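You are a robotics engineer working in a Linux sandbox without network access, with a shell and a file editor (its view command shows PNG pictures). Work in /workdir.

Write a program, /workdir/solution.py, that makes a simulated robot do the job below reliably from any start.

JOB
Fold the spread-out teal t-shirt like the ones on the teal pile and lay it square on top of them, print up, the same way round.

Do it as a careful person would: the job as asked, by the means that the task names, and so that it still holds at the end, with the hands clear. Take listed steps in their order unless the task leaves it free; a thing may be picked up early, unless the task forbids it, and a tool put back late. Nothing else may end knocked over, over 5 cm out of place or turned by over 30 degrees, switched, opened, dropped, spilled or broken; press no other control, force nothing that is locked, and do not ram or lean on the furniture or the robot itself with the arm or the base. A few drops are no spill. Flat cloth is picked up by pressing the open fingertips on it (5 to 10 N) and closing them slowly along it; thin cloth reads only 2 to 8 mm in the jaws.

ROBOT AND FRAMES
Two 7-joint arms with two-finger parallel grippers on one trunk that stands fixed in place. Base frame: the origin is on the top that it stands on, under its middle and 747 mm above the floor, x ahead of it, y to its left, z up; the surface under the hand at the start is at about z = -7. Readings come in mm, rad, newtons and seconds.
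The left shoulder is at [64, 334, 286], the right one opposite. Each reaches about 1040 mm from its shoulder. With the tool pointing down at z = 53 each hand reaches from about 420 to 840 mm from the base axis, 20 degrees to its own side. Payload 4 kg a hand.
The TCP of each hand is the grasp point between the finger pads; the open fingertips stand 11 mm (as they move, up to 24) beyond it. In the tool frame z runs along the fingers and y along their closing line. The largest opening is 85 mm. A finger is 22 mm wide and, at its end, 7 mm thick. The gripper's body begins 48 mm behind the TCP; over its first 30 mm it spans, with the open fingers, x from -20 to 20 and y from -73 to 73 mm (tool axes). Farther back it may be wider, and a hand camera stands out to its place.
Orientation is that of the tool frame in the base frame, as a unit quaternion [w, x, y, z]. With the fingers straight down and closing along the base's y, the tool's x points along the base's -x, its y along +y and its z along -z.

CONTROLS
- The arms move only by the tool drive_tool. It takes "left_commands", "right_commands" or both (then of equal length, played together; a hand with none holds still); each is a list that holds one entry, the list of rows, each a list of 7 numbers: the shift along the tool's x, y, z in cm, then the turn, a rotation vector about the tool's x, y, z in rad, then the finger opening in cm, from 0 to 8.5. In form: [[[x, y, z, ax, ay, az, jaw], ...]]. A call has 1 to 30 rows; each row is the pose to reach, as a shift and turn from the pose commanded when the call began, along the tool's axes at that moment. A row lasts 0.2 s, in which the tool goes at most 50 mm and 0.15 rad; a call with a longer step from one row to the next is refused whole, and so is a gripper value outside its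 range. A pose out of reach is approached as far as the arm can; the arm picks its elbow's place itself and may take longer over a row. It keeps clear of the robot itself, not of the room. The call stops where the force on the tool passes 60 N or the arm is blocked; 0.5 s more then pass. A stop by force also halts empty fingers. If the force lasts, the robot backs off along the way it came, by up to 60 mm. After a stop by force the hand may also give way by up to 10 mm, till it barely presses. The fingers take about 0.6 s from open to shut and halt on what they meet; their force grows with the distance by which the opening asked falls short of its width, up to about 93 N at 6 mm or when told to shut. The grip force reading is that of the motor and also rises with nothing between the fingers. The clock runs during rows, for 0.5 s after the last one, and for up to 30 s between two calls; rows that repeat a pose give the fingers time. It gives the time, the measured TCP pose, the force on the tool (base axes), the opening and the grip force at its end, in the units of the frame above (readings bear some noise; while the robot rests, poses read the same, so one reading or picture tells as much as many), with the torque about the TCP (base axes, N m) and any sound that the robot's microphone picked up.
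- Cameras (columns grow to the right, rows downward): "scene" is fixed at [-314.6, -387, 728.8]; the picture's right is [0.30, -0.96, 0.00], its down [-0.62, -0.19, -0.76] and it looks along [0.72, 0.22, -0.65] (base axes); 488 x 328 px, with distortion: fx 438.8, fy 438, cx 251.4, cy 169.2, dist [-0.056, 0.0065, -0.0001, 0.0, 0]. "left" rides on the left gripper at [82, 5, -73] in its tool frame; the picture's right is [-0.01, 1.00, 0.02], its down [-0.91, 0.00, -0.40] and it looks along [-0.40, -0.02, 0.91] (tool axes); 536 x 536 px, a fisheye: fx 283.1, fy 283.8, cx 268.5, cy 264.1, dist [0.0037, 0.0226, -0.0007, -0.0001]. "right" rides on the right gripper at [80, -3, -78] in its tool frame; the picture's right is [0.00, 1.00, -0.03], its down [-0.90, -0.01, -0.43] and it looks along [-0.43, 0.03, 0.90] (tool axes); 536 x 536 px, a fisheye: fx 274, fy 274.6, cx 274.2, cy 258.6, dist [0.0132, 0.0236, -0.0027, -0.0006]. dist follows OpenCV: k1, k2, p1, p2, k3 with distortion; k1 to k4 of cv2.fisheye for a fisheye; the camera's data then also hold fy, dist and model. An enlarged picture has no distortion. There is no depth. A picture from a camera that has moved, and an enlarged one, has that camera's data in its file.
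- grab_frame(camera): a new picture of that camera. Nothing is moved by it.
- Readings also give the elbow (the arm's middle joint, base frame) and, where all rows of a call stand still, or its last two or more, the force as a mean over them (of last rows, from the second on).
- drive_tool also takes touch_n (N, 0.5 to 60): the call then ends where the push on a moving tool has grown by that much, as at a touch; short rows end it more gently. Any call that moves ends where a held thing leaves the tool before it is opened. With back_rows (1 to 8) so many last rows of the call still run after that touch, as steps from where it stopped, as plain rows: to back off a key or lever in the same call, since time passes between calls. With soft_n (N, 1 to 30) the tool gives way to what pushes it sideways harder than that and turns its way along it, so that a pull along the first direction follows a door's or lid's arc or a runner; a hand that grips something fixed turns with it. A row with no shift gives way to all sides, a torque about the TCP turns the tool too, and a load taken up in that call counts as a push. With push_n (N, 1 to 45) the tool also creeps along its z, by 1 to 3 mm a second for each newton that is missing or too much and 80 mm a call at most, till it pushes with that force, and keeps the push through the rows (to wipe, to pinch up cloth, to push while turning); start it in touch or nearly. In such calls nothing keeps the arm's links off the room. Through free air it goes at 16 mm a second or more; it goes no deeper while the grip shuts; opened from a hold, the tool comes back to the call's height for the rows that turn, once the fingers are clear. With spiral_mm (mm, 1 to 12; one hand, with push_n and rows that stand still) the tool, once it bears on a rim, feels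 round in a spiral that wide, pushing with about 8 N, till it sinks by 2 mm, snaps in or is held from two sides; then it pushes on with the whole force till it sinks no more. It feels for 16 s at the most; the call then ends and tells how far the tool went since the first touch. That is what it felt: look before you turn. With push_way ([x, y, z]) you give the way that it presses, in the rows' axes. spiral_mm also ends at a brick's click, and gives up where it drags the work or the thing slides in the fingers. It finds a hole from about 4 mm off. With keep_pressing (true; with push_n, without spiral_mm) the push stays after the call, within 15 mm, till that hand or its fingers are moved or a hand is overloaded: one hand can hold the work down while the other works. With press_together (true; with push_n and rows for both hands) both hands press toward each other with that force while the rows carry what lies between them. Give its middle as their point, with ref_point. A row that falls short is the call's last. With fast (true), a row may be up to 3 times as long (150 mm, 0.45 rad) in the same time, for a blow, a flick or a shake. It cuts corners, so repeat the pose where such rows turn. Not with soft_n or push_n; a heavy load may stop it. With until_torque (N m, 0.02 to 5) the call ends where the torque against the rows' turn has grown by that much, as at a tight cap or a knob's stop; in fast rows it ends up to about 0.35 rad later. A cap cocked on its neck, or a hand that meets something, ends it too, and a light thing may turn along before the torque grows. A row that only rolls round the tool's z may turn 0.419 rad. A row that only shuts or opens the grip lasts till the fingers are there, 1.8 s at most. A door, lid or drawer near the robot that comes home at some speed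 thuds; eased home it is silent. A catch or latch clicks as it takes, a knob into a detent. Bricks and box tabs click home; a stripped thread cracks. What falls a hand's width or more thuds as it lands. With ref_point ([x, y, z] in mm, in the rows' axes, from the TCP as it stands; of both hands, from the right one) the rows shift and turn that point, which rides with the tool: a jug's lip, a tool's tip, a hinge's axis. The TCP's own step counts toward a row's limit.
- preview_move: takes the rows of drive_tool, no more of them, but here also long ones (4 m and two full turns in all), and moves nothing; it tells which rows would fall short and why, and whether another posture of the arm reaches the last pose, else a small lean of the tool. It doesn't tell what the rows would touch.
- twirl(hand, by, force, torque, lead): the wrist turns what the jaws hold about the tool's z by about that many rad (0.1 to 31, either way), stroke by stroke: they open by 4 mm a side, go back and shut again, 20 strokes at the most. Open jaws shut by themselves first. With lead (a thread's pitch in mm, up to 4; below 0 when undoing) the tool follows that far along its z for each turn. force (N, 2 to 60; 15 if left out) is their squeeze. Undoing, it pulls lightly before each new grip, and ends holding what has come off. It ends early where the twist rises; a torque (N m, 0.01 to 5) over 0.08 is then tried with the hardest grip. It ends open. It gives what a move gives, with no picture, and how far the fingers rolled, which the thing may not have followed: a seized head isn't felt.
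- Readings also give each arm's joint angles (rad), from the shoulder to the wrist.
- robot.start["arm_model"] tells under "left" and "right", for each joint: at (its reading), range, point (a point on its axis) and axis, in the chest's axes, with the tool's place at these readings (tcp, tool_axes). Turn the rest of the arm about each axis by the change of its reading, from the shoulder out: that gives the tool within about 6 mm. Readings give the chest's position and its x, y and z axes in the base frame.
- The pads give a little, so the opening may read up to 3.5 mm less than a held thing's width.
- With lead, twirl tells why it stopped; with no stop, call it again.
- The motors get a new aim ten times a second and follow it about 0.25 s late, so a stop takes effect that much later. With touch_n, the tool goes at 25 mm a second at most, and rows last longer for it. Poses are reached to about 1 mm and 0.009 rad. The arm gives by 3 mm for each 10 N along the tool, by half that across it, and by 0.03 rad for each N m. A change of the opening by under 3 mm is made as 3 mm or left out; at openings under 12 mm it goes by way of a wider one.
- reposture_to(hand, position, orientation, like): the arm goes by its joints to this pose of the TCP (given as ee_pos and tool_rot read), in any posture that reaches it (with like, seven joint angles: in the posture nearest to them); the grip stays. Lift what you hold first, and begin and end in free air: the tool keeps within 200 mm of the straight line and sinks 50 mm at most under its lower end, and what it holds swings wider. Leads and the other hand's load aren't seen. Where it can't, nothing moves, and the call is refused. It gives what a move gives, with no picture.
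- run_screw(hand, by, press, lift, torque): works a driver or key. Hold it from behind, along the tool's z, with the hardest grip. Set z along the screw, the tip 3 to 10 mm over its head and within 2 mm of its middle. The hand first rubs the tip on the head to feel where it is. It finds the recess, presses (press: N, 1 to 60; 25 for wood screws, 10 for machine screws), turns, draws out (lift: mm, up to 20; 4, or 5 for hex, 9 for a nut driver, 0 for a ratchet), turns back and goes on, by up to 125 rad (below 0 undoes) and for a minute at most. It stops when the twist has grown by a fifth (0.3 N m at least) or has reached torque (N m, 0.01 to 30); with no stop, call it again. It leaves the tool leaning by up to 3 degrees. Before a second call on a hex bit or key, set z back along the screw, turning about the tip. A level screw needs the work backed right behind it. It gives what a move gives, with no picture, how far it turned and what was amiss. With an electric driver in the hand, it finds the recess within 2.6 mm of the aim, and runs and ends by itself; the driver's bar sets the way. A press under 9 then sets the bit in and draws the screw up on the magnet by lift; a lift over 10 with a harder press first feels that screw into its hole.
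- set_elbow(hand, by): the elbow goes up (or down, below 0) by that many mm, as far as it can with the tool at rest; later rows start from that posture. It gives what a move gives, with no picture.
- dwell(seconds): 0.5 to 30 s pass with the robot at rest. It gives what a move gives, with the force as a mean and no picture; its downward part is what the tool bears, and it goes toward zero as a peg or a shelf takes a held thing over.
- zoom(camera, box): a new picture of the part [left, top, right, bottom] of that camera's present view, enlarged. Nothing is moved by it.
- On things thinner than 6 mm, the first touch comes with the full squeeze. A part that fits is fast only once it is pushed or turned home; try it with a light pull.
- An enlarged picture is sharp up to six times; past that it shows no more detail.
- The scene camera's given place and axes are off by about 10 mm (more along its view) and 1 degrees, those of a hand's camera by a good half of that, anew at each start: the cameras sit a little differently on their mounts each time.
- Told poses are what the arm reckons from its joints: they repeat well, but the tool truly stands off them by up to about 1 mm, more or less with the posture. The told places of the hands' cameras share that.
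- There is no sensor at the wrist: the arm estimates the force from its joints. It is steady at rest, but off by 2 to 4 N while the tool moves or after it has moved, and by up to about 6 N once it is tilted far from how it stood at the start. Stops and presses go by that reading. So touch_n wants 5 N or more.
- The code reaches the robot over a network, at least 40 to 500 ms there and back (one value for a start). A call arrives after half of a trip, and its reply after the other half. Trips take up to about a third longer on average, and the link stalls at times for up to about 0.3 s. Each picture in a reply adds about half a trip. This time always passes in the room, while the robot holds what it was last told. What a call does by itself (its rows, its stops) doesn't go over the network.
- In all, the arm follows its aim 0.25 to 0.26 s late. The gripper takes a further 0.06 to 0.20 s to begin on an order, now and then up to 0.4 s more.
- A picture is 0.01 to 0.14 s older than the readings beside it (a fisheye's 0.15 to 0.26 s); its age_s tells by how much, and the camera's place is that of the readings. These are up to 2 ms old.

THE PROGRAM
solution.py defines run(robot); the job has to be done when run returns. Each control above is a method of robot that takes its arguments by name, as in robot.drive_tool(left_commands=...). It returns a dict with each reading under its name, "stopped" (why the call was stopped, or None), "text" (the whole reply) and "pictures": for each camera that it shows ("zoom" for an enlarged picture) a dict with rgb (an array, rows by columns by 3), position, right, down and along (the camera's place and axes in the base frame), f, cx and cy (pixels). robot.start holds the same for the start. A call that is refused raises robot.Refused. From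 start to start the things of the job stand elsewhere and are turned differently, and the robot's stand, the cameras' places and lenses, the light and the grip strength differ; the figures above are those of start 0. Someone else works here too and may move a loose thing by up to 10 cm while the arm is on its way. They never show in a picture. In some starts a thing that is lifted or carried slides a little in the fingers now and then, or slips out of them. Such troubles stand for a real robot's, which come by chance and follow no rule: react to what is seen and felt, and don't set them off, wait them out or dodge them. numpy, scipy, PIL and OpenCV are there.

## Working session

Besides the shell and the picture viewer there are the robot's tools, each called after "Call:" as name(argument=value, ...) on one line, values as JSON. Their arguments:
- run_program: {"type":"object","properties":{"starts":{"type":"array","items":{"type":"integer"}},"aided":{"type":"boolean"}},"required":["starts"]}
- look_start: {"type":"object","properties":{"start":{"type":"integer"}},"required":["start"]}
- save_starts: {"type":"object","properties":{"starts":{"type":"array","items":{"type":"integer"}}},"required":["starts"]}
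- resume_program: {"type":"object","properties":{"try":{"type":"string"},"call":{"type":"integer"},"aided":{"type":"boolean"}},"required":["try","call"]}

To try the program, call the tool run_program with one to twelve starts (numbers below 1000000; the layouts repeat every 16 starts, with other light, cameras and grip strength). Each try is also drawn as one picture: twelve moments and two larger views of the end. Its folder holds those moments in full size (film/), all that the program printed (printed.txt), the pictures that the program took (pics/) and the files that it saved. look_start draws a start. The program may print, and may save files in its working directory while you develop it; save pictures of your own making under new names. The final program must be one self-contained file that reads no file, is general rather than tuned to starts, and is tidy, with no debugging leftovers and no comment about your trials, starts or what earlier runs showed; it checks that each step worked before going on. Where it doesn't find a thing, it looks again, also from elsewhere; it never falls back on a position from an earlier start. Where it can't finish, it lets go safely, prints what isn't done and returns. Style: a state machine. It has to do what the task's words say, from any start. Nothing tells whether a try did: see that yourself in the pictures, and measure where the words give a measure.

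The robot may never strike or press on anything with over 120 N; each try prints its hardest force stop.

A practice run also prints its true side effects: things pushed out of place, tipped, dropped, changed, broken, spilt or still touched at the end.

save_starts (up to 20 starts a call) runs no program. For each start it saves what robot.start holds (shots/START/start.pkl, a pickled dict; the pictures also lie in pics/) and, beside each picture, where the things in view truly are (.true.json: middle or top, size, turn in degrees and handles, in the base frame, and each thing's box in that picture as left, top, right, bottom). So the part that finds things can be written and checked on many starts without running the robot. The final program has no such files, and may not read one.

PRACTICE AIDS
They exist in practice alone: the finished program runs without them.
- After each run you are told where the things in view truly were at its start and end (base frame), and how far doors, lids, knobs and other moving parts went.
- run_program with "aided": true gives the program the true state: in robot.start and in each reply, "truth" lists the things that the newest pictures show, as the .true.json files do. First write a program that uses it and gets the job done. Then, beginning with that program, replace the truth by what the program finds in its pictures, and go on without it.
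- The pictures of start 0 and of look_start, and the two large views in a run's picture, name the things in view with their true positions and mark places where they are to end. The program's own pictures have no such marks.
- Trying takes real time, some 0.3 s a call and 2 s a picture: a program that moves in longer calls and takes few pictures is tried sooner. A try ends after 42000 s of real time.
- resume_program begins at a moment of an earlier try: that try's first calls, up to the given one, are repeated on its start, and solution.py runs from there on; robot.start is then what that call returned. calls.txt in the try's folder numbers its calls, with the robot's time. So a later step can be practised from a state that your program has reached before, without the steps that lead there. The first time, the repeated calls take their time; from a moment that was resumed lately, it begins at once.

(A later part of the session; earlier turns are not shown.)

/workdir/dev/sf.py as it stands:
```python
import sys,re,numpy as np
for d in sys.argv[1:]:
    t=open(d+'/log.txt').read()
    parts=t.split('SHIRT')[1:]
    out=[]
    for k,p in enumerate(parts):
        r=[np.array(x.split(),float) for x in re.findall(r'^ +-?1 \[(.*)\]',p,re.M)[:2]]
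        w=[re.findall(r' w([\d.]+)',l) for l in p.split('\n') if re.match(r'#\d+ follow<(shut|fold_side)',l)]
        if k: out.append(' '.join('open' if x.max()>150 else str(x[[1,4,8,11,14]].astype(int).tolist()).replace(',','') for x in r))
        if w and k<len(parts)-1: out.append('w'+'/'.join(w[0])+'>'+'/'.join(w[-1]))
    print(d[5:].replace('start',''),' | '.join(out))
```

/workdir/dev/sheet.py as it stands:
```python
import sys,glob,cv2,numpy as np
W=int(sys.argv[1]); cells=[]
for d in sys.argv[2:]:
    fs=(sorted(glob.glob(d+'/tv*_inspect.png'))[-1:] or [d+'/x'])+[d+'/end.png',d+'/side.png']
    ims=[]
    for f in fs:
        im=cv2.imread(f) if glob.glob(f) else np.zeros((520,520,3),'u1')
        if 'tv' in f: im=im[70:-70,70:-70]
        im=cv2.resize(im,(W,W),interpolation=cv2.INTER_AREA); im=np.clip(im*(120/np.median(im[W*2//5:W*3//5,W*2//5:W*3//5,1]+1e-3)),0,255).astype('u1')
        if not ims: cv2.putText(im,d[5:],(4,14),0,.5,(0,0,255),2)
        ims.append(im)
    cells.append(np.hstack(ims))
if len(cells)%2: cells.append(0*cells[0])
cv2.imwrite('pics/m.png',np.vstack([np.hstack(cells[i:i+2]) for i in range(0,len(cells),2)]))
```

Call:
run_program(starts=[64,65,66,67,68,69,70,71,72,73,74,75], aided=true)

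```text
start 64: the program ran to its end; ended at 214 s after 97 calls; force stops 0; side effects: none; picture: runs/024_start64/film.png
truly, at the start (base frame, mm): teal t-shirt middle [250.0, -95.0, -4.0], its own corners (two of the hem, then the upper outer ends) [[103.0, 78.0, -5.0], [42.0, -184.0, -2.0], [288.0, -318.0, -4.0], [383.0, 89.0, -4.0]], the middle of its top edge [407.0, -131.0, -5.0], 100% lying open; folded teal t-shirt middle [221.0, -523.0, 23.0], turned -83.0 degrees; folded teal t-shirt middle [219.0, -533.0, 3.0], turned -85.0 degrees
truly, at the end (base frame, mm): teal t-shirt middle [214.0, -524.0, 47.0], its own corners (two of the hem, then the upper outer ends) [[290.0, -479.0, 38.0], [289.0, -537.0, 43.0], [254.0, -498.0, 53.0], [246.0, -554.0, 53.0]], the middle of its top edge [298.0, -503.0, 36.0], 28% lying open; folded teal t-shirt middle [221.0, -523.0, 23.0], turned -83.0 degrees; folded teal t-shirt middle [219.0, -533.0, 3.0], turned -85.0 degrees
LIFT: the shirt has moved
The shirt lies folded on the pile.

start 65: the program ran to its end; ended at 211 s after 90 calls; force stops 0; side effects: none; picture: runs/024_start65/film.png
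truly, at the start (base frame, mm): teal t-shirt middle [274.0, -96.0, -5.0], its own corners (two of the hem, then the upper outer ends) [[58.0, -164.0, -6.0], [276.0, -322.0, -3.0], [495.0, -148.0, -5.0], [157.0, 98.0, -5.0]], the middle of its top edge [369.0, 34.0, -6.0], 100% lying open; folded teal t-shirt middle [384.0, -491.0, 22.0], turned -58.0 degrees; folded teal t-shirt middle [386.0, -500.0, 2.0], turned -61.0 degrees; pigment bottle middle [497.0, -756.0, 44.0], turned -65.0 degrees
truly, at the end (base frame, mm): teal t-shirt middle [376.0, -496.0, 47.0], its own corners (two of the hem, then the upper outer ends) [[410.0, -450.0, 46.0], [445.0, -480.0, 38.0], [382.0, -453.0, 49.0], [420.0, -501.0, 46.0]], the middle of its top edge [453.0, -445.0, 34.0], 27% lying open; folded teal t-shirt middle [384.0, -491.0, 22.0], turned -58.0 degrees; folded teal t-shirt middle [386.0, -500.0, 2.0], turned -61.0 degrees; pigment bottle middle [497.0, -756.0, 44.0], turned -65.0 degrees
The shirt lies folded on the pile.

start 66: the program ran to its end; ended at 243 s after 108 calls; force stops 0; side effects: none; picture: runs/024_start66/film.png
truly, at the start (base frame, mm): teal t-shirt middle [253.0, -138.0, 2.0], its own corners (two of the hem, then the upper outer ends) [[100.0, 29.0, 2.0], [48.0, -235.0, 4.0], [298.0, -360.0, 2.0], [379.0, 50.0, 2.0]], the middle of its top edge [411.0, -170.0, 1.0], 100% lying open; folded teal t-shirt middle [204.0, -535.0, 30.0], turned -84.0 degrees; folded teal t-shirt middle [202.0, -545.0, 9.0], turned -86.0 degrees
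truly, at the end (base frame, mm): teal t-shirt middle [192.0, -536.0, 54.0], its own corners (two of the hem, then the upper outer ends) [[262.0, -468.0, 48.0], [273.0, -607.0, 50.0], [215.0, -487.0, 62.0], [231.0, -544.0, 45.0]], the middle of its top edge [283.0, -526.0, 46.0], 29% lying open; folded teal t-shirt middle [204.0, -535.0, 30.0], turned -84.0 degrees; folded teal t-shirt middle [202.0, -545.0, 9.0], turned -86.0 degrees
FOLD_SIDE: the shirt has moved
Not done: cloth sticks out at a side

start 67: the program ran to its end; ended at 398 s after 197 calls; force stops 0; side effects: none; picture: runs/024_start67/film.png
truly, at the start (base frame, mm): teal t-shirt middle [274.0, -64.0, -4.0], its own corners (two of the hem, then the upper outer ends) [[68.0, 30.0, -5.0], [125.0, -233.0, -2.0], [404.0, -249.0, -4.0], [316.0, 159.0, -4.0]], the middle of its top edge [431.0, -30.0, -5.0], 100% lying open; folded teal t-shirt middle [264.0, -435.0, 23.0], turned -79.0 degrees; folded teal t-shirt middle [263.0, -445.0, 3.0], turned -81.0 degrees; kitchen roll middle [569.0, -601.0, 108.0], turned -107.0 degrees
truly, at the end (base frame, mm): teal t-shirt middle [267.0, -30.0, 1.0], its own corners (two of the hem, then the upper outer ends) [[81.0, -26.0, -5.0], [94.0, -88.0, -5.0], [361.0, 20.0, 0.0], [353.0, -52.0, -6.0]], the middle of its top edge [419.0, -1.0, -5.0], 51% lying open; folded teal t-shirt middle [264.0, -435.0, 23.0], turned -79.0 degrees; folded teal t-shirt middle [263.0, -445.0, 3.0], turned -81.0 degrees
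LIFT: the arms can't reach this fold
LIFT: the arms can't reach this fold
LIFT: the arms can't reach this fold
LIFT: the arms can't reach this fold
Not done: the shirt is not laid on the pile (the arms can't reach this fold).

start 68: the program ran to its end; ended at 228 s after 97 calls; force stops 0; side effects: none; picture: runs/024_start68/film.png
truly, at the start (base frame, mm): teal t-shirt middle [238.0, -142.0, 1.0], its own corners (two of the hem, then the upper outer ends) [[123.0, 52.0, 0.0], [18.0, -196.0, 3.0], [238.0, -369.0, 1.0], [400.0, 17.0, 1.0]], the middle of its top edge [387.0, -205.0, 0.0], 100% lying open; large beaker middle [371.0, -687.0, 47.0], turned 26.0 degrees; folded teal t-shirt middle [110.0, -519.0, 28.0], turned -98.0 degrees; folded teal t-shirt middle [105.0, -527.0, 8.0], turned -101.0 degrees
truly, at the end (base frame, mm): teal t-shirt middle [99.0, -513.0, 54.0], its own corners (two of the hem, then the upper outer ends) [[174.0, -504.0, 49.0], [148.0, -545.0, 49.0], [136.0, -470.0, 55.0], [129.0, -557.0, 50.0]], the middle of its top edge [193.0, -515.0, 40.0], 27% lying open; folded teal t-shirt middle [110.0, -519.0, 28.0], turned -98.0 degrees; folded teal t-shirt middle [105.0, -527.0, 8.0], turned -101.0 degrees; large beaker middle [371.0, -687.0, 47.0], turned 26.0 degrees
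The shirt lies folded on the pile.

start 69: the program ran to its end; ended at 203 s after 81 calls; force stops 0; side effects: none; picture: runs/024_start69/film.png
truly, at the start (base frame, mm): teal t-shirt middle [245.0, -82.0, 2.0], its own corners (two of the hem, then the upper outer ends) [[30.0, -153.0, 1.0], [251.0, -308.0, 4.0], [466.0, -130.0, 3.0], [124.0, 110.0, 3.0]], the middle of its top edge [337.0, 50.0, 1.0], 100% lying open; folded teal t-shirt middle [417.0, -434.0, 30.0], turned -49.0 degrees; folded teal t-shirt middle [420.0, -443.0, 9.0], turned -51.0 degrees; spray bottle middle [696.0, -287.0, 134.0], turned 105.0 degrees; kitchen roll middle [758.0, -464.0, 114.0], turned 115.0 degrees
truly, at the end (base frame, mm): teal t-shirt middle [414.0, -435.0, 54.0], its own corners (two of the hem, then the upper outer ends) [[439.0, -373.0, 50.0], [485.0, -406.0, 50.0], [413.0, -394.0, 57.0], [478.0, -430.0, 62.0]], the middle of its top edge [475.0, -372.0, 36.0], 27% lying open; folded teal t-shirt middle [409.0, -438.0, 30.0], turned -47.0 degrees; folded teal t-shirt middle [419.0, -443.0, 9.0], turned -51.0 degrees; spray bottle middle [696.0, -287.0, 134.0], turned 105.0 degrees; kitchen roll middle [758.0, -464.0, 114.0], turned 115.0 degrees
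The shirt lies folded on the pile.

start 70: the program ran to its end; ended at 206 s after 85 calls; force stops 0; side effects: none; picture: runs/024_start70/film.png
truly, at the start (base frame, mm): teal t-shirt middle [274.0, -159.0, 0.0], its own corners (two of the hem, then the upper outer ends) [[60.0, -85.0, 0.0], [141.0, -342.0, 2.0], [421.0, -331.0, 1.0], [295.0, 67.0, 1.0]], the middle of its top edge [428.0, -110.0, 0.0], 100% lying open; spray bottle middle [591.0, -521.0, 133.0], turned -153.0 degrees; large beaker middle [518.0, -667.0, 47.0], turned 110.0 degrees; folded teal t-shirt middle [225.0, -512.0, 28.0], turned -83.0 degrees; folded teal t-shirt middle [223.0, -522.0, 8.0], turned -86.0 degrees
truly, at the end (base frame, mm): teal t-shirt middle [216.0, -516.0, 53.0], its own corners (two of the hem, then the upper outer ends) [[278.0, -488.0, 44.0], [284.0, -528.0, 55.0], [244.0, -476.0, 58.0], [263.0, -538.0, 49.0]], the middle of its top edge [301.0, -504.0, 39.0], 25% lying open; folded teal t-shirt middle [215.0, -514.0, 28.0], turned -85.0 degrees; folded teal t-shirt middle [223.0, -522.0, 8.0], turned -86.0 degrees; spray bottle middle [591.0, -521.0, 133.0], turned -153.0 degrees
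The shirt lies folded on the pile.

start 71: the program ran to its end; ended at 187 s after 84 calls; force stops 0; side effects: none; picture: runs/024_start71/film.png
truly, at the start (base frame, mm): teal t-shirt middle [282.0, -148.0, -3.0], its own corners (two of the hem, then the upper outer ends) [[122.0, 12.0, -3.0], [82.0, -255.0, -1.0], [338.0, -368.0, -2.0], [399.0, 46.0, -2.0]], the middle of its top edge [441.0, -172.0, -3.0], 100% lying open; folded teal t-shirt middle [203.0, -534.0, 25.0], turned -84.0 degrees; folded teal t-shirt middle [201.0, -543.0, 5.0], turned -87.0 degrees; large beaker middle [148.0, -831.0, 44.0], turned 11.0 degrees
truly, at the end (base frame, mm): teal t-shirt middle [204.0, -538.0, 47.0], its own corners (two of the hem, then the upper outer ends) [[266.0, -479.0, 46.0], [274.0, -628.0, 7.0], [237.0, -490.0, 53.0], [243.0, -534.0, 41.0]], the middle of its top edge [294.0, -526.0, 34.0], 32% lying open; folded teal t-shirt middle [203.0, -534.0, 25.0], turned -84.0 degrees; folded teal t-shirt middle [201.0, -543.0, 5.0], turned -87.0 degrees; large beaker middle [148.0, -831.0, 44.0], turned 11.0 degrees
Not done: cloth sticks out at a side

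start 72: the program ran to its end; ended at 194 s after 86 calls; force stops 0; side effects: none; picture: runs/024_start72/film.png
truly, at the start (base frame, mm): teal t-shirt middle [273.0, -147.0, 2.0], its own corners (two of the hem, then the upper outer ends) [[51.0, -101.0, 2.0], [164.0, -345.0, 4.0], [440.0, -300.0, 3.0], [265.0, 80.0, 3.0]], the middle of its top edge [419.0, -80.0, 1.0], 100% lying open; spray bottle middle [531.0, -727.0, 135.0], turned -129.0 degrees; folded teal t-shirt middle [276.0, -506.0, 30.0], turned -75.0 degrees; folded teal t-shirt middle [275.0, -515.0, 10.0], turned -78.0 degrees
truly, at the end (base frame, mm): teal t-shirt middle [269.0, -510.0, 54.0], its own corners (two of the hem, then the upper outer ends) [[337.0, -465.0, 48.0], [351.0, -536.0, 49.0], [284.0, -471.0, 56.0], [317.0, -536.0, 57.0]], the middle of its top edge [353.0, -487.0, 46.0], 27% lying open; folded teal t-shirt middle [276.0, -506.0, 30.0], turned -75.0 degrees; folded teal t-shirt middle [275.0, -515.0, 10.0], turned -78.0 degrees; large beaker middle [198.0, -820.0, 48.0], turned 117.0 degrees
The shirt lies folded on the pile.

start 73: the program ran to its end; ended at 213 s after 88 calls; force stops 0; side effects: none; picture: runs/024_start73/film.png
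truly, at the start (base frame, mm): teal t-shirt middle [230.0, -115.0, -6.0], its own corners (two of the hem, then the upper outer ends) [[8.0, -158.0, -6.0], [206.0, -340.0, -4.0], [443.0, -192.0, -5.0], [135.0, 91.0, -5.0]], the middle of its top edge [339.0, 4.0, -6.0], 100% lying open; folded teal t-shirt middle [334.0, -471.0, 22.0], turned -54.0 degrees; folded teal t-shirt middle [337.0, -480.0, 2.0], turned -57.0 degrees; kitchen roll middle [652.0, -316.0, 107.0], turned 41.0 degrees
truly, at the end (base frame, mm): teal t-shirt middle [329.0, -475.0, 46.0], its own corners (two of the hem, then the upper outer ends) [[388.0, -426.0, 46.0], [401.0, -473.0, 47.0], [330.0, -431.0, 45.0], [385.0, -480.0, 46.0]], the middle of its top edge [395.0, -410.0, 40.0], 27% lying open; folded teal t-shirt middle [334.0, -471.0, 22.0], turned -54.0 degrees; folded teal t-shirt middle [337.0, -480.0, 2.0], turned -57.0 degrees; kitchen roll middle [652.0, -316.0, 107.0], turned 41.0 degrees
The shirt lies folded on the pile.

start 74: the program ran to its end; ended at 220 s after 95 calls; force stops 0; side effects: none; picture: runs/024_start74/film.png
truly, at the start (base frame, mm): teal t-shirt middle [294.0, 199.0, -3.0], its own corners (two of the hem, then the upper outer ends) [[156.0, 378.0, -3.0], [83.0, 119.0, -1.0], [322.0, -26.0, -2.0], [435.0, 376.0, -2.0]], the middle of its top edge [449.0, 155.0, -3.0], 100% lying open; folded teal t-shirt middle [100.0, -168.0, 25.0], turned -102.0 degrees; folded teal t-shirt middle [95.0, -176.0, 5.0], turned -105.0 degrees
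truly, at the end (base frame, mm): teal t-shirt middle [97.0, -160.0, 46.0], its own corners (two of the hem, then the upper outer ends) [[179.0, -85.0, 26.0], [189.0, -206.0, 49.0], [145.0, -141.0, 40.0], [143.0, -190.0, 51.0]], the middle of its top edge [178.0, -152.0, 44.0], 29% lying open; folded teal t-shirt middle [100.0, -166.0, 25.0], turned -106.0 degrees; folded teal t-shirt middle [93.0, -175.0, 5.0], turned -104.0 degrees
Not done: cloth sticks out at a side

start 75: the program ran to its end; ended at 181 s after 88 calls; force stops 0; side effects: none; picture: runs/024_start75/film.png
truly, at the start (base frame, mm): teal t-shirt middle [279.0, -6.0, 2.0], its own corners (two of the hem, then the upper outer ends) [[79.0, 100.0, 2.0], [120.0, -166.0, 4.0], [398.0, -199.0, 3.0], [334.0, 214.0, 3.0]], the middle of its top edge [439.0, 19.0, 2.0], 100% lying open; spray bottle middle [567.0, -590.0, 135.0], turned 94.0 degrees; folded teal t-shirt middle [266.0, -409.0, 30.0], turned -75.0 degrees; folded teal t-shirt middle [266.0, -418.0, 10.0], turned -77.0 degrees
truly, at the end (base frame, mm): teal t-shirt middle [259.0, -411.0, 53.0], its own corners (two of the hem, then the upper outer ends) [[323.0, -363.0, 50.0], [336.0, -447.0, 44.0], [300.0, -383.0, 55.0], [285.0, -416.0, 46.0]], the middle of its top edge [344.0, -377.0, 43.0], 28% lying open; folded teal t-shirt middle [266.0, -409.0, 30.0], turned -75.0 degrees; folded teal t-shirt middle [266.0, -418.0, 10.0], turned -77.0 degrees; spray bottle middle [567.0, -590.0, 135.0], turned 94.0 degrees
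The shirt lies folded on the pile.
```

```bash
cd /workdir && grep -h PARAM runs/024_*/log.txt; python3 dev/sf.py runs/024_*; python3 dev/sheet.py 250 runs/024_*; grep -n "PREVIEW\|PLAN\|==\|LIFT" runs/024_start67/log.txt | cut -c1-420 | head -40
```

```text
PARAM None {'jaw': 54, 'hem': 0.7, 'drag': 6.0}
PARAM None {'jaw': 54, 'hem': 0.7, 'drag': 6.0}
PARAM None {'jaw': 54, 'hem': 0.7, 'drag': 6.0}
PARAM None {'jaw': 54, 'hem': 0.7, 'drag': 15.0}
PARAM None {'jaw': 54, 'hem': 0.7, 'drag': 15.0}
PARAM None {'jaw': 54, 'hem': 0.7, 'drag': 6.0}
PARAM None {'jaw': 54, 'hem': 0.7, 'drag': 15.0}
PARAM None {'jaw': 54, 'hem': 0.7, 'drag': 15.0}
PARAM None {'jaw': 54, 'hem': 0.7, 'drag': 6.0}
PARAM None {'jaw': 54, 'hem': 0.7, 'drag': 15.0}
PARAM None {'jaw': 54, 'hem': 0.7, 'drag': 6.0}
PARAM None {'jaw': 54, 'hem': 0.7, 'drag': 15.0}
024_64 w3.0/2.7>3.0/2.7 | [67 68 67 67 68] open | w2.7/3.0>2.7/3.0 | [71 70 68 68 70] [76 77 77 74 75] | [65 73 67 67 70] [79 80 81 78 78]
024_65 w4.1/3.2>3.5/2.7 | open [66 68 69 69 69] | w3.5/5.9>3.2/3.2 | [76 74 72 71 70] [59 59 64 69 71]
024_66 w2.7/2.7>2.7/2.3 | [76 78 73 72 73] open | [76 76 73 72 73] open | w4.8/2.7>2.7/2.7 | [86 83 81 81 78] [68 69 70 70 70]
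024_67 w2.8/2.8>2.8/2.8 | [64 66 65 66 68] open | w3.9/2.8>3.9/2.8 | [78 79 75 74 76] [71 71 71 67 69] | [76 78 74 74 76] [72 72 72 68 68] | [75 77 74 74 76] [73 72 72 68 67] | [76 77 73 74 76] [73 73 72 68 67]
024_68 w2.2/3.3>2.2/3.3 | [72 71 69 68 68] open | w4.4/3.0>4.4/3.0 | [75 73 71 69 70] [71 72 73 71 69]
024_69 w2.4/2.4>2.4/2.4 | open [62 65 67 67 68] | w2.9/2.4>2.9/2.4 | [72 71 70 69 70] [67 69 70 71 73]
024_70 w3.3/2.7>3.3/2.7 | [69 70 67 67 69] open | w3.9/2.4>3.9/2.4 | [76 72 66 65 69] [75 71 71 70 72]
024_71 w2.4/2.8>2.4/2.8 | [73 72 70 68 67] open | w2.4/2.4>2.4/2.4 | [89 85 80 76 75] [61 64 67 68 67]
024_72 w2.4/2.9>2.4/2.4 | [68 68 65 66 68] open | w1.9/3.5>1.9/3.5 | [73 70 66 67 68] [73 72 73 72 69]
024_73 w3.1/3.1>3.1/3.1 | [62 65 63 63 67] open | w3.6/6.7>3.6/3.1 | [66 66 65 64 69] [67 67 68 68 69]
024_74 w2.9/3.6>2.9/3.6 | open [72 72 72 73 75] | w2.5/2.5>2.5/2.5 | [73 72 70 68 70] [73 73 74 75 79]
024_75 w3.2/3.2>3.2/2.9 | [70 71 70 70 70] open | w3.5/3.2>3.5/2.9 | [80 77 75 75 76] [70 70 71 73 73]
2:== search after call 0
18:== calibrate after call 11
28:== measure_pile after call 20
40:== inspect after call 28
46:== fold_side after call 31
47:PLAN 1.5 0 [[379.4, 29.5, -2.5, 0.21, 0.0, 0.0], [106.13, -31.31, -2.5, 0.21, 0.0, -0.0]] [[-0.0, 0.2], [0.01, 0.19]]
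51:PREVIEW every row is in reach
63:== inspect after call 44
69:== fold_side after call 47
70:PLAN 1.3 0 [[123.67, -106.7, -5.72, 0.21, 0.01, 0.0], [392.76, -50.5, -5.72, 0.21, -0.0, -0.0]] [[0.02, -0.13], [-0.01, -0.23]]
78:PREVIEW every row is in reach
88:== inspect after call 60
94:== lift after call 63
95:PLAN 1.3 1 [[251.26, 27.26, -5.72, -1.38, -0.19, 0.0], [273.14, -85.77, -5.72, -1.38, 0.17, 0.0]] [[-0.19, 0.09], [0.17, -0.03]]
99:PREVIEW left hand would fall short: row 12 (row 12: the arm would meet the other arm; short by 21.0 mm and 0.0 rad; another posture of the arm reaches the last pose)
101:PLAN 1.4 1 [[251.26, 27.26, -5.72, -1.38, -0.19, 0.0], [273.14, -85.77, -5.72, -1.38, 0.17, 0.0]] [[-0.2, 0.11], [0.17, 0.13]]
105:PREVIEW left hand would fall short: row 12, 13 (row 12: the arm would meet the other arm; short by 38.0 mm and 0.017 rad; another posture of the arm reaches the last pose)
107:PLAN 1.5 0 [[251.26, 27.26, -5.72, -1.38, -0.23, 0.0], [273.14, -85.77, -5.72, -1.38, 0.19, 0.0]] [[-0.23, 0.11], [0.19, -0.04]]
111:PREVIEW left hand would fall short: row 12 (row 12: the arm would meet the other arm; short by 21.0 mm and 0.0 rad; another posture of the arm reaches the last pose)
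113:PLAN 1.6 2 [[251.26, 27.26, -5.72, -1.38, -0.17, 0.0], [273.14, -85.77, -5.72, -1.38, 0.18, 0.0]] [[-0.17, 0.16], [0.18, -0.0]]
117:PREVIEW left hand would fall short: row 13, 14 (row 13: the arm would meet the other arm; short by 29.0 mm and 0.035 rad; another posture of the arm reaches the last pose)
119:PLAN 1.7 0 [[251.26, 27.26, -5.72, -1.38, -0.23, 0.0], [273.14, -85.77, -5.72, -1.38, 0.19, 0.0]] [[-0.24, 0.13], [0.19, 0.13]]
123:PREVIEW left hand would fall short: row 11, 12 (row 11: the arm would meet the other arm; short by 7.0 mm and 0.0 rad; another posture of the arm reaches the last pose)
125:PLAN 1.8 1 [[251.26, 27.26, -5.72, -1.38, -0.18, 0.0], [273.14, -85.77, -5.72, -1.38, 0.18, 0.0]] [[-0.19, 0.16], [0.18, 0.16]]
129:PREVIEW left hand would fall short: row 13, 14 (row 13: the arm would meet the other arm; short by 15.0 mm and 0.017 rad; another posture of the arm reaches the last pose)
131:PLAN 2.0 0 [[251.26, 27.26, -5.72, -1.38, -0.22, 0.0], [273.14, -85.77, -5.72, -1.38, 0.2, 0.0]] [[-0.21, 0.17], [0.2, -0.01]]
135:PREVIEW left hand would fall short: row 13, 14 (row 13: the arm would meet the other arm; short by 22.0 mm and 0.035 rad; no clear posture reaches the last pose from here)
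137:PLAN 2.1 0 [[251.26, 27.26, -5.72, -1.38, -0.22, 0.0], [273.14, -85.77, -5.72, -1.38, 0.2, 0.0]] [[-0.22, 0.16], [0.21, 0.16]]
141:PREVIEW left hand would fall short: row 13 (row 13: the arm would meet the other arm; short by 13.0 mm and 0.017 rad; no clear posture reaches the last pose from here; it does with the tool turned by [-0.506, -0.105, 0.087] rad about the base axes)
143:PLAN 2.2 0 [[251.26, 27.26, -5.72, -1.38, -0.27, 0.0], [273.14, -85.77, -5.72, -1.38, 0.23, 0.0]] [[-0.26, 0.14], [0.26, -0.05]]
147:PREVIEW left hand would fall short: row 12 (row 12: the arm would meet the other arm; short by 21.0 mm and 0.017 rad; no clear posture reaches the last pose from here; it does with the tool turned by [-0.506, -0.105, 0.052] rad about the base axes)
149:PLAN 2.2 0 [[251.26, 27.26, -5.72, -1.38, -0.27, 0.0], [273.14, -85.77, -5.72, -1.38, 0.23, 0.0]] [[-0.25, 0.17], [0.28, 0.17]]
153:PREVIEW left hand would fall short: row 13 (row 13: the arm would meet the other arm; short by 13.0 mm and 0.017 rad; no clear posture reaches the last pose from here; it does with the tool turned by [-0.506, -0.105, 0.087] rad about the base axes)
155:LIFT: the arms can't reach this fold
156:== recover after call 93
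158:== inspect after call 94
164:== lift after call 97
165:PLAN 1.3 1 [[250.54, 27.64, -5.72, -1.37, -0.19, 0.0], [273.08, -85.37, -5.72, -1.37, 0.17, 0.0]] [[-0.19, 0.09], [0.16, -0.03]]
171:PREVIEW left hand would fall short: row 12, 13 (row 12: the arm would meet the other arm; short by 31.0 mm and 0.017 rad; another posture of the arm reaches the last pose)
173:PLAN 1.4 1 [[250.54, 27.64, -5.72, -1.37, -0.19, 0.0], [273.08, -85.37, -5.72, -1.37, 0.16, 0.0]] [[-0.2, 0.11], [0.17, 0.13]]
```

View /workdir/pics/m.png

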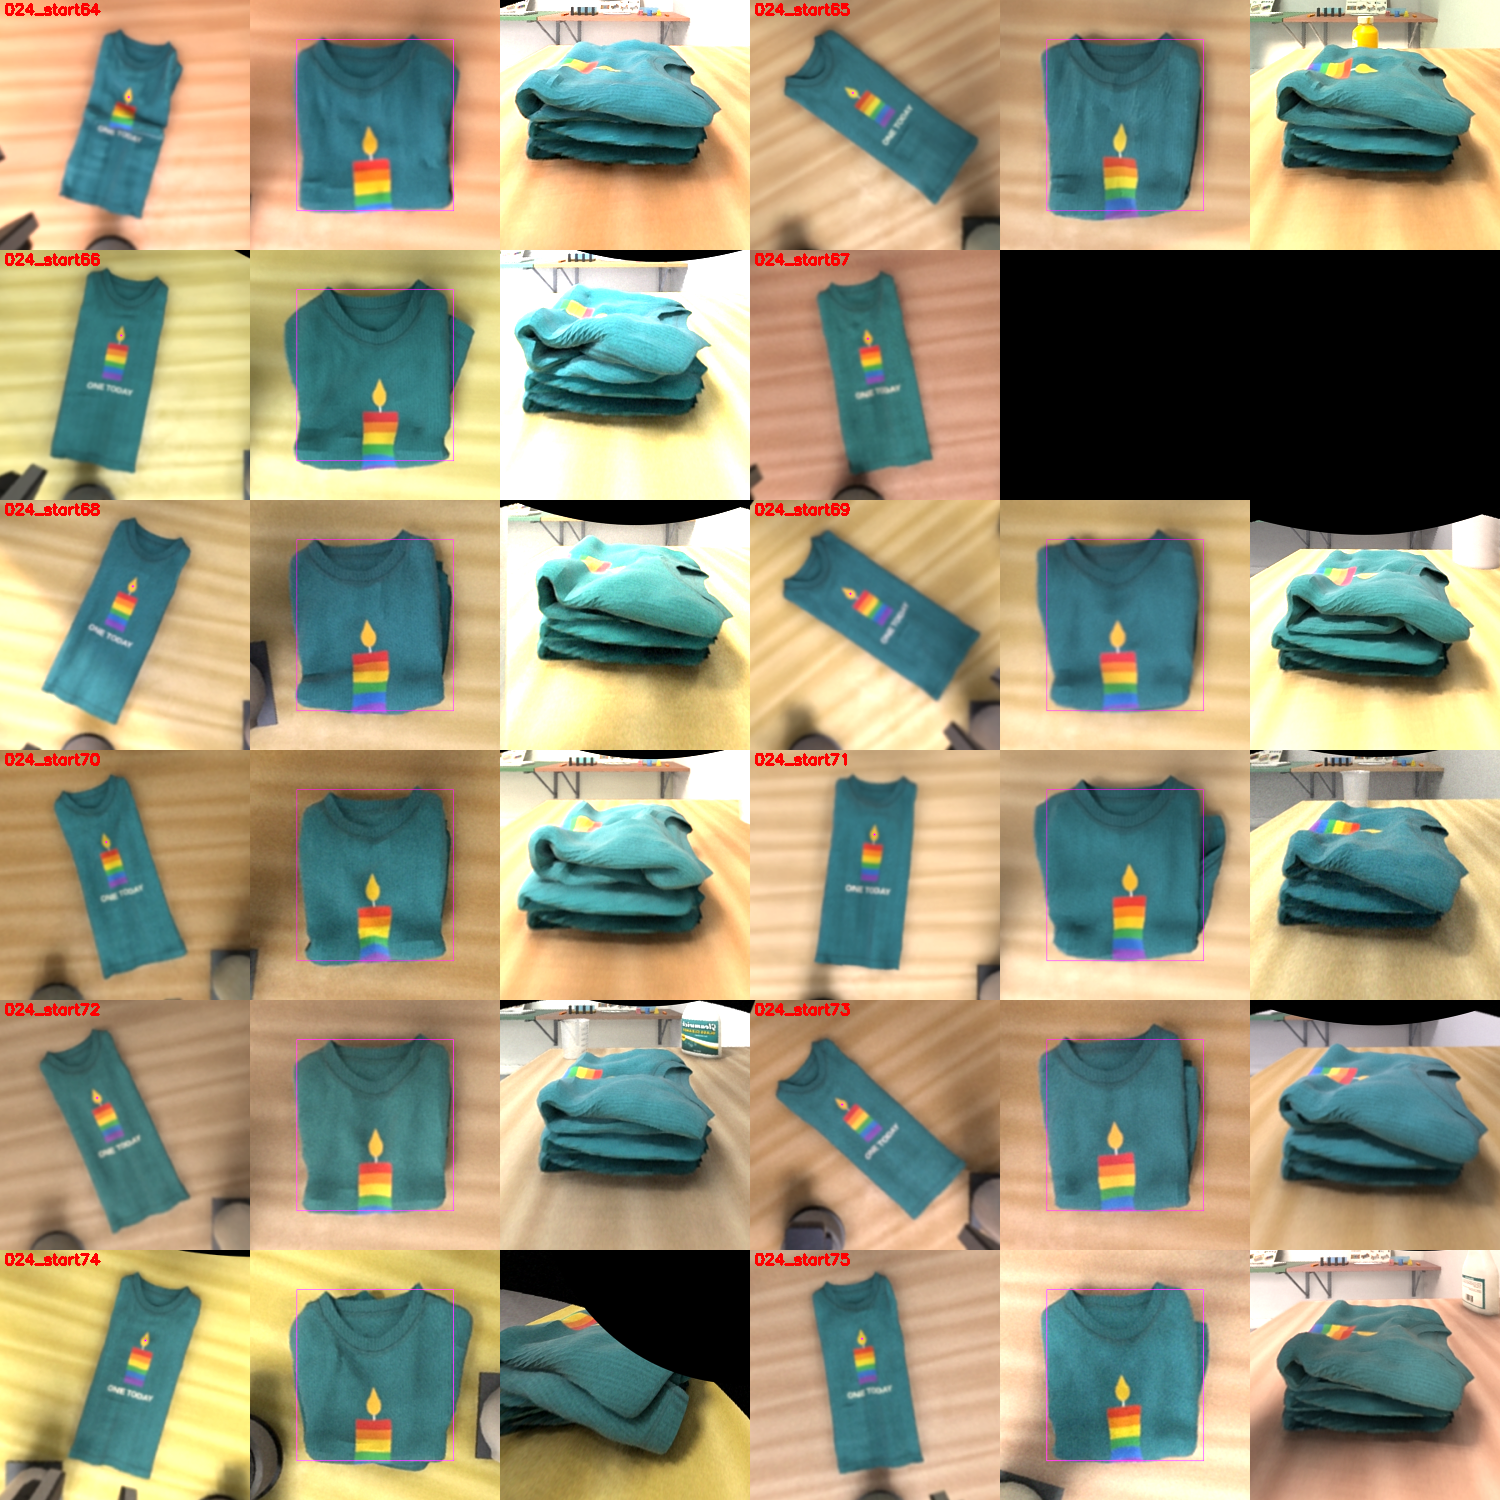

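```bash
cd /workdir && python3 dev/st.py runs/024_*; cat dev/pw.py; python3 dev/pw.py runs/024_*; grep -n "TRUTH\|==\|moved" runs/024_start64/log.txt | cut -c1-200 | sed -n 10,40p; grep -n "TRUTH\|==\|moved" runs/024_start66/log.txt | cut -c1-200 | sed -n 10,30p
```

```text
start64 54 0.7 6.0 L [65 67 70] R [79 81 78] pitch 0.0 0.0 w 7.6/6.5 F 7.3/8.7
      [-89 -86] [90 82] flame [-17 4] 4 dz 26 hem [74 35 5][66 -22 10] slv [36 21][21 -34] neck [79 10 3] mid [-7 0 14] top 37
start65 54 0.7 6.0 L [76 72 70] R [59 64 71] pitch 0.0 0.0 w 6.8/6.8 F 8.1/8.8
      [-95 -77] [90 81] flame [-15 2] -2 dz 35 hem [44 21 14][58 -23 6] slv [18 33][25 -28] neck [83 2 2] mid [-9 0 15] top 40
start66 54 0.7 6.0 L [86 81 78] R [68 70 70] pitch 0.0 0.0 w 6.1/7.1 F 8.9/9.9
      [-99 -103] [98 94] flame [-19 -5] 1 dz 23 hem [65 61 8][61 -79 10] slv [16 47][26 -12] neck [80 1 6] mid [-12 0 14] top 44
start67 54 0.7 15.0 L [76 73 76] R [73 72 67] pitch -0.27 0.23 w F
start68 54 0.7 15.0 L [75 71 70] R [71 73 69] pitch 0.0 0.14 w 6.7/6.3 F 6.7/6.8
      [-92 -79] [95 87] flame [-12 6] 5 dz 27 hem [61 24 11][41 -20 11] slv [19 52][24 -35] neck [82 16 2] mid [-12 4 16] top 44
start69 54 0.7 6.0 L [72 70 70] R [67 70 73] pitch 0.0 0.0 w 4.8/5.5 F 6.4/6.1
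      [-87 -75] [94 88] flame [-11 6] 1 dz 31 hem [66 27 10][77 -28 10] slv [33 29][56 -41] neck [93 3 -4] mid [6 -1 14] top 36
start70 54 0.7 15.0 L [76 66 69] R [75 71 72] pitch 0.0 0.0 w 4.8/6.0 F 6.1/6.1
      [-92 -77] [88 77] flame [-13 1] 5 dz 29 hem [65 20 6][68 -20 17] slv [32 35][46 -28] neck [87 2 1] mid [1 -2 15] top 41
start71 54 0.7 15.0 L [89 80 75] R [61 67 67] pitch 0.0 0.0 w 5.2/4.8 F 6.6/7.3
      [-87 -104] [101 94] flame [-4 -6] -1 dz 23 hem [68 48 11][61 -101 -28] slv [38 40][40 -4] neck [91 -2 -1] mid [1 -4 12] top 36
start72 54 0.7 6.0 L [73 66 68] R [73 73 69] pitch 0.0 0.0 w 4.5/6.7 F 6.9/6.9
      [-92 -78] [92 83] flame [-19 -2] -1 dz 24 hem [70 24 8][65 -48 9] slv [17 32][32 -40] neck [79 -2 6] mid [-8 -2 14] top 35
start73 54 0.7 15.0 L [66 65 69] R [67 68 69] pitch 0.0 0.0 w 6.3/7.1 F 4.4/5.4
      [-87 -76] [100 86] flame [-13 8] 3 dz 29 hem [70 5 14][53 -41 15] slv [20 35][36 -37] neck [85 13 8] mid [-6 0 14] top 40
start74 54 0.7 6.0 L [73 70 70] R [73 74 79] pitch 0.0 0.21 w 4.0/6.1 F 6.7/3.5
      [-99 -100] [92 88] flame [-29 2] -1 dz 22 hem [54 100 -9][97 -14 14] slv [36 36][48 -11] neck [71 35 9] mid [-5 5 11] top 34
start75 54 0.7 15.0 L [80 75 76] R [70 71 73] pitch 0.0 -0.06 w 5.6/6.1 F 6.2/5.6
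      [-91 -86] [95 87] flame [-14 4] 4 dz 23 hem [67 30 10][58 -55 4] slv [40 16][17 -12] neck [84 11 3] mid [-7 0 13] top 40
import sys,re,numpy as np
for d in sys.argv[1:]:
    t=open(d+'/log.txt').read()
    if '== lift' not in t: continue
    a,b=t.split('== lift',1)
    g=lambda txt,pat,key:[np.array(re.findall(r' '+key+r'([-\d.]+)',l),float) for l in txt.split('\n') if re.match(r'#\d+ '+pat,l)]
    single=np.median(g(a,'follow<fold_side','w'))
    pl=re.findall(r'^PLAN (.*)',b.split('== lay')[0],re.M); p=eval(pl[-1][pl[-1].index('[['):].replace(']] [[',']],[['))
    P=eval(re.search(r'PARAM \S+ (.*)',t)[1])
    f=lambda x:'/'.join(f'{v:.1f}' for v in x)
    w=g(b,'follow<(shut|carry|pinch|stack)','w')
    print(d[5:].replace('start',''),'j',P['jaw'],f'one {single:.1f}','lean %.2f %.2f'%(abs(p[0][0][4]),abs(p[0][1][4])),'F',f(g(b,'press','Fz')[-1]),'w',*map(f,w),'ratio',f(w[-1]/single),'<<' if (w[-1]/single).min()<1.45 else '')
024_64 j 54 one 2.9 lean 0.23 0.12 F 7.3/8.7 w 8.0/6.8 7.6/6.5 7.6/6.5 ratio 2.7/2.3 
024_65 j 54 one 3.2 lean 0.27 0.16 F 8.1/8.8 w 7.3/6.8 6.8/6.8 6.8/6.8 ratio 2.1/2.1 
024_66 j 54 one 2.7 lean 0.27 0.06 F 8.9/9.9 w 6.1/7.1 6.1/7.1 6.1/7.1 ratio 2.3/2.6 
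28:   TRUTH [[103.0, 78.0, -5.0], [42.0, -184.0, -2.0], [288.0, -318.0, -4.0], [383.0, 89.0, -4.0]] [407.0, -131.0, -5.0] 2.0 [250.0, -95.0, -4.0] 1.0
30:== measure_pile after call 22
34:   TRUTH [[103.0, 78.0, -5.0], [42.0, -184.0, -2.0], [288.0, -318.0, -4.0], [383.0, 89.0, -4.0]] [407.0, -131.0, -5.0] 2.0 [250.0, -95.0, -4.0] 1.0
37:   TRUTH [[103.0, 78.0, -5.0], [42.0, -184.0, -2.0], [288.0, -318.0, -4.0], [383.0, 89.0, -4.0]] [407.0, -131.0, -5.0] 2.0 [250.0, -95.0, -4.0] 1.0
40:== inspect after call 29
42:   TRUTH [[103.0, 78.0, -5.0], [42.0, -184.0, -2.0], [288.0, -318.0, -4.0], [383.0, 89.0, -4.0]] [407.0, -131.0, -5.0] 2.0 [250.0, -95.0, -4.0] 1.0
46:== fold_side after call 32
53:   TRUTH [[103.0, 78.0, -4.0], [42.0, -184.0, -2.0], [288.0, -318.0, -3.0], [383.0, 89.0, -3.0]] [407.0, -131.0, -5.0] 2.0 [250.0, -95.0, -4.0] 1.0
58:== inspect after call 42
60:   TRUTH [[98.0, 55.0, -5.0], [62.0, -96.0, -2.0], [306.0, -235.0, -3.0], [337.0, -84.0, -5.0]] [424.0, -47.0, -5.0] 13.0 [263.0, -37.0, -2.0] 0.78
64:== fold_side after call 45
72:   TRUTH [[98.0, 56.0, -5.0], [62.0, -96.0, -2.0], [306.0, -234.0, -3.0], [337.0, -84.0, -6.0]] [424.0, -48.0, -5.0] 13.0 [263.0, -37.0, -2.0] 0.78
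78:== inspect after call 55
80:   TRUTH [[98.0, 53.0, -5.0], [87.0, -4.0, -5.0], [367.0, -28.0, -2.0], [330.0, -103.0, -5.0]] [418.0, -64.0, -5.0] 22.0 [265.0, -28.0, 1.0] 0.52
84:== lift after call 58
91:   TRUTH [[100.0, 53.0, -5.0], [88.0, -5.0, -5.0], [365.0, -28.0, -1.0], [328.0, -102.0, -5.0]] [414.0, -64.0, -5.0] 21.0 [265.0, -28.0, 0.0] 0.52
93:LIFT: the shirt has moved
94:== recover after call 64
96:== inspect after call 65
98:   TRUTH [[115.0, 54.0, -5.0], [102.0, -9.0, -5.0], [354.0, -23.0, -2.0], [318.0, -98.0, -6.0]] [403.0, -58.0, -5.0] 28.0 [264.0, -27.0, 2.0] 0.49
102:== lift after call 68
109:   TRUTH [[115.0, 54.0, -5.0], [102.0, -9.0, -5.0], [354.0, -23.0, -2.0], [317.0, -98.0, -6.0]] [402.0, -58.0, -5.0] 26.0 [264.0, -27.0, 1.0] 0.48
113:== lay after call 76
114:   TRUTH [[307.0, -485.0, 50.0], [301.0, -532.0, 58.0], [324.0, -484.0, 120.0], [312.0, -535.0, 113.0]] [348.0, -500.0, 73.0] 228.0 [317.0, -511.0, 149.0] 0.12
119:   TRUTH [[289.0, -479.0, 38.0], [288.0, -537.0, 45.0], [254.0, -499.0, 55.0], [246.0, -554.0, 54.0]] [296.0, -504.0, 36.0] 70.0 [214.0, -525.0, 47.0] 0.27
126:== verify after call 86
128:   TRUTH [[290.0, -479.0, 38.0], [289.0, -537.0, 43.0], [254.0, -498.0, 53.0], [246.0, -554.0, 53.0]] [298.0, -503.0, 36.0] 70.0 [214.0, -524.0, 47.0] 0.28
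131:   TRUTH [[290.0, -479.0, 38.0], [289.0, -537.0, 43.0], [254.0, -498.0, 53.0], [246.0, -554.0, 53.0]] [298.0, -503.0, 36.0] 70.0 [214.0, -524.0, 47.0] 0.28
136:   TRUTH [[290.0, -479.0, 38.0], [289.0, -537.0, 43.0], [254.0, -498.0, 53.0], [246.0, -554.0, 53.0]] [298.0, -503.0, 36.0] 70.0 [214.0, -524.0, 47.0] 0.28
141:   TRUTH [[290.0, -479.0, 38.0], [289.0, -537.0, 43.0], [254.0, -498.0, 53.0], [246.0, -554.0, 53.0]] [298.0, -503.0, 36.0] 70.0 [214.0, -524.0, 47.0] 0.28
24:   TRUTH [[100.0, 29.0, 2.0], [48.0, -235.0, 4.0], [298.0, -360.0, 2.0], [379.0, 50.0, 2.0]] [411.0, -170.0, 1.0] 9.0 [253.0, -138.0, 2.0] 1.0
27:== measure_pile after call 20
31:   TRUTH [[100.0, 29.0, 2.0], [48.0, -235.0, 4.0], [298.0, -360.0, 2.0], [379.0, 50.0, 2.0]] [411.0, -170.0, 1.0] 9.0 [253.0, -138.0, 2.0] 1.0
34:   TRUTH [[100.0, 29.0, 2.0], [48.0, -235.0, 4.0], [298.0, -360.0, 2.0], [379.0, 50.0, 2.0]] [411.0, -170.0, 1.0] 9.0 [253.0, -138.0, 2.0] 1.0
37:== inspect after call 27
39:   TRUTH [[100.0, 29.0, 2.0], [48.0, -235.0, 4.0], [298.0, -360.0, 2.0], [379.0, 50.0, 2.0]] [411.0, -170.0, 1.0] 9.0 [253.0, -138.0, 2.0] 1.0
43:== fold_side after call 30
50:   TRUTH [[100.0, 29.0, 3.0], [48.0, -235.0, 5.0], [298.0, -360.0, 3.0], [379.0, 49.0, 4.0]] [411.0, -170.0, 1.0] 9.0 [253.0, -138.0, 2.0] 1.0
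55:== inspect after call 40
58:   TRUTH [[103.0, 32.0, 1.0], [70.0, -127.0, 6.0], [320.0, -254.0, 3.0], [348.0, -96.0, 1.0]] [431.0, -63.0, 1.0] 25.0 [269.0, -57.0, 5.0] 0.79
62:== fold_side after call 44
69:   TRUTH [[103.0, 32.0, 1.0], [71.0, -128.0, 6.0], [320.0, -254.0, 3.0], [348.0, -97.0, 1.0]] [431.0, -63.0, 1.0] 25.0 [269.0, -58.0, 5.0] 0.78
71:FOLD_SIDE: the shirt has moved
72:== recover after call 50
74:== inspect after call 51
76:   TRUTH [[103.0, 32.0, 1.0], [70.0, -128.0, 5.0], [320.0, -255.0, 3.0], [348.0, -97.0, 1.0]] [431.0, -64.0, 1.0] 25.0 [269.0, -58.0, 5.0] 0.79
80:== fold_side after call 54
87:   TRUTH [[103.0, 32.0, 1.0], [70.0, -128.0, 5.0], [320.0, -255.0, 4.0], [348.0, -97.0, 1.0]] [431.0, -63.0, 1.0] 25.0 [269.0, -58.0, 5.0] 0.79
93:== inspect after call 64
95:   TRUTH [[104.0, 29.0, 1.0], [87.0, -34.0, 1.0], [369.0, -22.0, 8.0], [345.0, -100.0, 1.0]] [426.0, -78.0, 1.0] 28.0 [272.0, -43.0, 8.0] 0.54
99:== lift after call 67Traceback (most recent call last):
  File "/workdir/dev/pw.py", line 12, in <module>
    print(d[5:].replace('start',''),'j',P['jaw'],f'one {single:.1f}','lean %.2f %.2f'%(abs(p[0][0][4]),abs(p[0][1][4])),'F',f(g(b,'press','Fz')[-1]),'w',*map(f,w),'ratio',f(w[-1]/single),'<<' if (w[-1]/single).min()<1.45 else '')
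                                                                                                                              ~~~~~~~~~~~~~~~~~^^^^
IndexError: list index out of range
```

```bash
cd /workdir && sed -n 88,112p runs/024_start67/log.txt | cut -c1-330; grep -c PREVIEW runs/02[0-4]_*/log.txt | tr '\n' ' ' | sed 's/runs\///g; s/\/log.txt//g'; ls runs/024_start64 runs/024_start66
```

```text
== inspect after call 60
#61 follow<travel t126.4 r633 [209,176,362] Fz0.5 w23.9 g0.0 q[0.7,-0.2,-0.1,1.9,-0.0,1.5,-1.8] | [245,-49,359] Fz0.3 w23.9 g0.1 q[-1.5,-0.1,-2.3,1.6,-0.1,1.5,-0.6]
   TRUTH [[81.0, -26.0, -5.0], [94.0, -88.0, -5.0], [361.0, 20.0, 0.0], [353.0, -52.0, -6.0]] [419.0, -1.0, -5.0] 17.0 [267.0, -30.0, 1.0] 0.51
SHIRT [ 80.603 -67.845] 10.985362699164444 9.976687766083058 355.27245792239535
    1 [78. 78. 78. 79. 79. 78. 77. 75. 75. 74. 75. 74. 75. 76. 76. 76.]
    -1 [71. 71. 70. 71. 71. 71. 71. 71. 71. 70. 69. 67. 68. 69. 69. 68.]
== lift after call 63
PLAN 1.3 1 [[251.26, 27.26, -5.72, -1.38, -0.19, 0.0], [273.14, -85.77, -5.72, -1.38, 0.17, 0.0]] [[-0.19, 0.09], [0.17, -0.03]]
#64 follow<travel t133.8 r640 [250,33,106] Fz2.4 w54.1 g0.0 q[0.6,0.4,-0.4,2.3,0.1,0.3,0.3] | [274,-90,106] Fz1.0 w54.1 g0.1 q[-1.8,-0.5,-2.2,2.3,-0.9,0.7,-1.1]
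#65 raise_elbows<travel t136.3 r642 [250,33,106] Fz2.2 w54.1 g0.1 q[0.6,0.4,-0.4,2.3,0.1,0.3,0.3] | [274,-90,107] Fz0.3 w54.1 g0.0 q[-2.5,-0.3,-3.1,2.3,-0.4,0.5,-1.6]
   !! right hand out of reach, approached as far as the arm can: row 1
PREVIEW left hand would fall short: row 12 (row 12: the arm would meet the other arm; short by 21.0 mm and 0.0 rad; another posture of the arm reaches the last pose)
right hand would fall short: row 12, 14, 15, 16, 17 (row 12: the arm would meet the other arm; short by 21.0 mm and 0.0 rad; another posture of the arm reaches the last pose)
PLAN 1.4 1 [[251.26, 27.26, -5.72, -1.38, -0.19, 0.0], [273.14, -85.77, -5.72, -1.38, 0.17, 0.0]] [[-0.2, 0.11], [0.17, 0.13]]
#67 follow<travel t140.6 r645 [250,32,106] Fz1.4 w54.1 g0.2 q[0.6,0.4,-0.4,2.3,0.1,0.3,0.3] | [274,-90,106] Fz0.8 w54.1 g0.0 q[-2.1,-0.4,-2.7,2.3,-0.6,0.6,-1.4]
#68 raise_elbows<approach t142.3 r646 [250,32,106] Fz1.3 w54.1 g0.0 q[0.6,0.4,-0.4,2.3,0.1,0.3,0.3] | [274,-90,106] Fz0.3 w54.1 g0.1 q[-2.4,-0.3,-3.0,2.3,-0.4,0.5,-1.6]
   !! right hand out of reach, approached as far as the arm can: row 1
PREVIEW left hand would fall short: row 12, 13 (row 12: the arm would meet the other arm; short by 38.0 mm and 0.017 rad; another posture of the arm reaches the last pose)
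right hand would fall short: row 12, 13, 16 (row 12: the arm would meet the other arm; short by 28.0 mm and 0.052 rad; another posture of the arm reaches the last pose)
PLAN 1.5 0 [[251.26, 27.26, -5.72, -1.38, -0.23, 0.0], [273.14, -85.77, -5.72, -1.38, 0.19, 0.0]] [[-0.23, 0.11], [0.19, -0.04]]
#70 follow<travel t146.6 r650 [250,33,105] Fz0.5 w54.1 g0.1 q[0.6,0.4,-0.4,2.3,0.1,0.3,0.3] | [274,-91,106] Fz1.6 w54.1 g0.1 q[-2.1,-0.4,-2.6,2.3,-0.7,0.6,-1.3]
#71 raise_elbows<approach t148.1 r651 [250,33,106] Fz0.5 w54.1 g0.0 q[0.6,0.4,-0.4,2.3,0.1,0.3,0.3] | [274,-91,106] Fz1.3 w54.1 g0.1 q[-2.4,-0.3,-2.9,2.3,-0.6,0.5,-1.4]
   !! right hand out of reach, approached as far as the arm can: row 1
PREVIEW left hand would fall short: row 12 (row 12: the arm would meet the other arm; short by 21.0 mm and 0.0 rad; another posture of the arm reaches the last pose)
right hand would fall short: row 12, 13, 14, 15, 16, 17 (row 12: the arm would meet the other arm; short by 21.0 mm and 0.017 rad; another posture of the arm reaches the last pose)
020_start18:7 020_start24:6 020_start28:4 020_start32:4 020_start33:4 020_start34:4 020_start36:8 020_start38:5 020_start41:5 020_start42:6 020_start45:7 020_start46:4 021_start24:4 021_start28:6 021_start30:4 021_start32:4 021_start35:4 021_start36:8 021_start37:5 021_start38:4 021_start39:4 021_start42:4 021_start44:4 021_start47:4 022_start24:4 022_start39:4 022_start48:4 022_start49:4 022_start50:7 022_start51:4 022_start52:8 022_start53:4 022_start54:4 022_start57:4 022_start58:6 022_start59:4 023_start0:5 023_start1:4 023_start11:5 023_start12:5 023_start13:5 023_start2:5 023_start3:42 023_start5:6 023_start6:2 023_start7:5 023_start8:3 023_start9:4 024_start64:5 024_start65:4 024_start66:11 024_start67:42 024_start68:7 024_start69:4 024_start70:4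 024_start71:4 024_start72:4 024_start73:4 024_start74:7 024_start75:4 runs/024_start64:
calls.txt
end.png
film
film.png
log.txt
pics
printed.txt
side.png
solution.py
tv04_search.png
tv05_search.png
tv06_calibrate.png
tv07_calibrate.png
tv08_calibrate.png
tv09_measure_pile.png
tv10_measure_pile.png
tv11_measure_pile.png
tv12_inspect.png
tv13_fold_side.png
tv14_inspect.png
tv15_fold_side.png
tv16_inspect.png
tv17_lift.png
tv18_inspect.png
tv19_lift.png
tv20_lay.png
tv21_lay.png
tv22_verify.png
tv23_verify.png
tv24_verify.png

runs/024_start66:
calls.txt
end.png
film
film.png
log.txt
pics
printed.txt
side.png
solution.py
tv04_search.png
tv05_search.png
tv06_calibrate.png
tv07_calibrate.png
tv08_calibrate.png
tv09_measure_pile.png
tv10_measure_pile.png
tv11_measure_pile.png
tv12_inspect.png
tv13_fold_side.png
tv14_inspect.png
tv15_fold_side.png
tv16_inspect.png
tv17_fold_side.png
tv18_inspect.png
tv19_lift.png
tv20_lay.png
tv21_lay.png
tv22_verify.png
tv23_verify.png
tv24_verify.png
```

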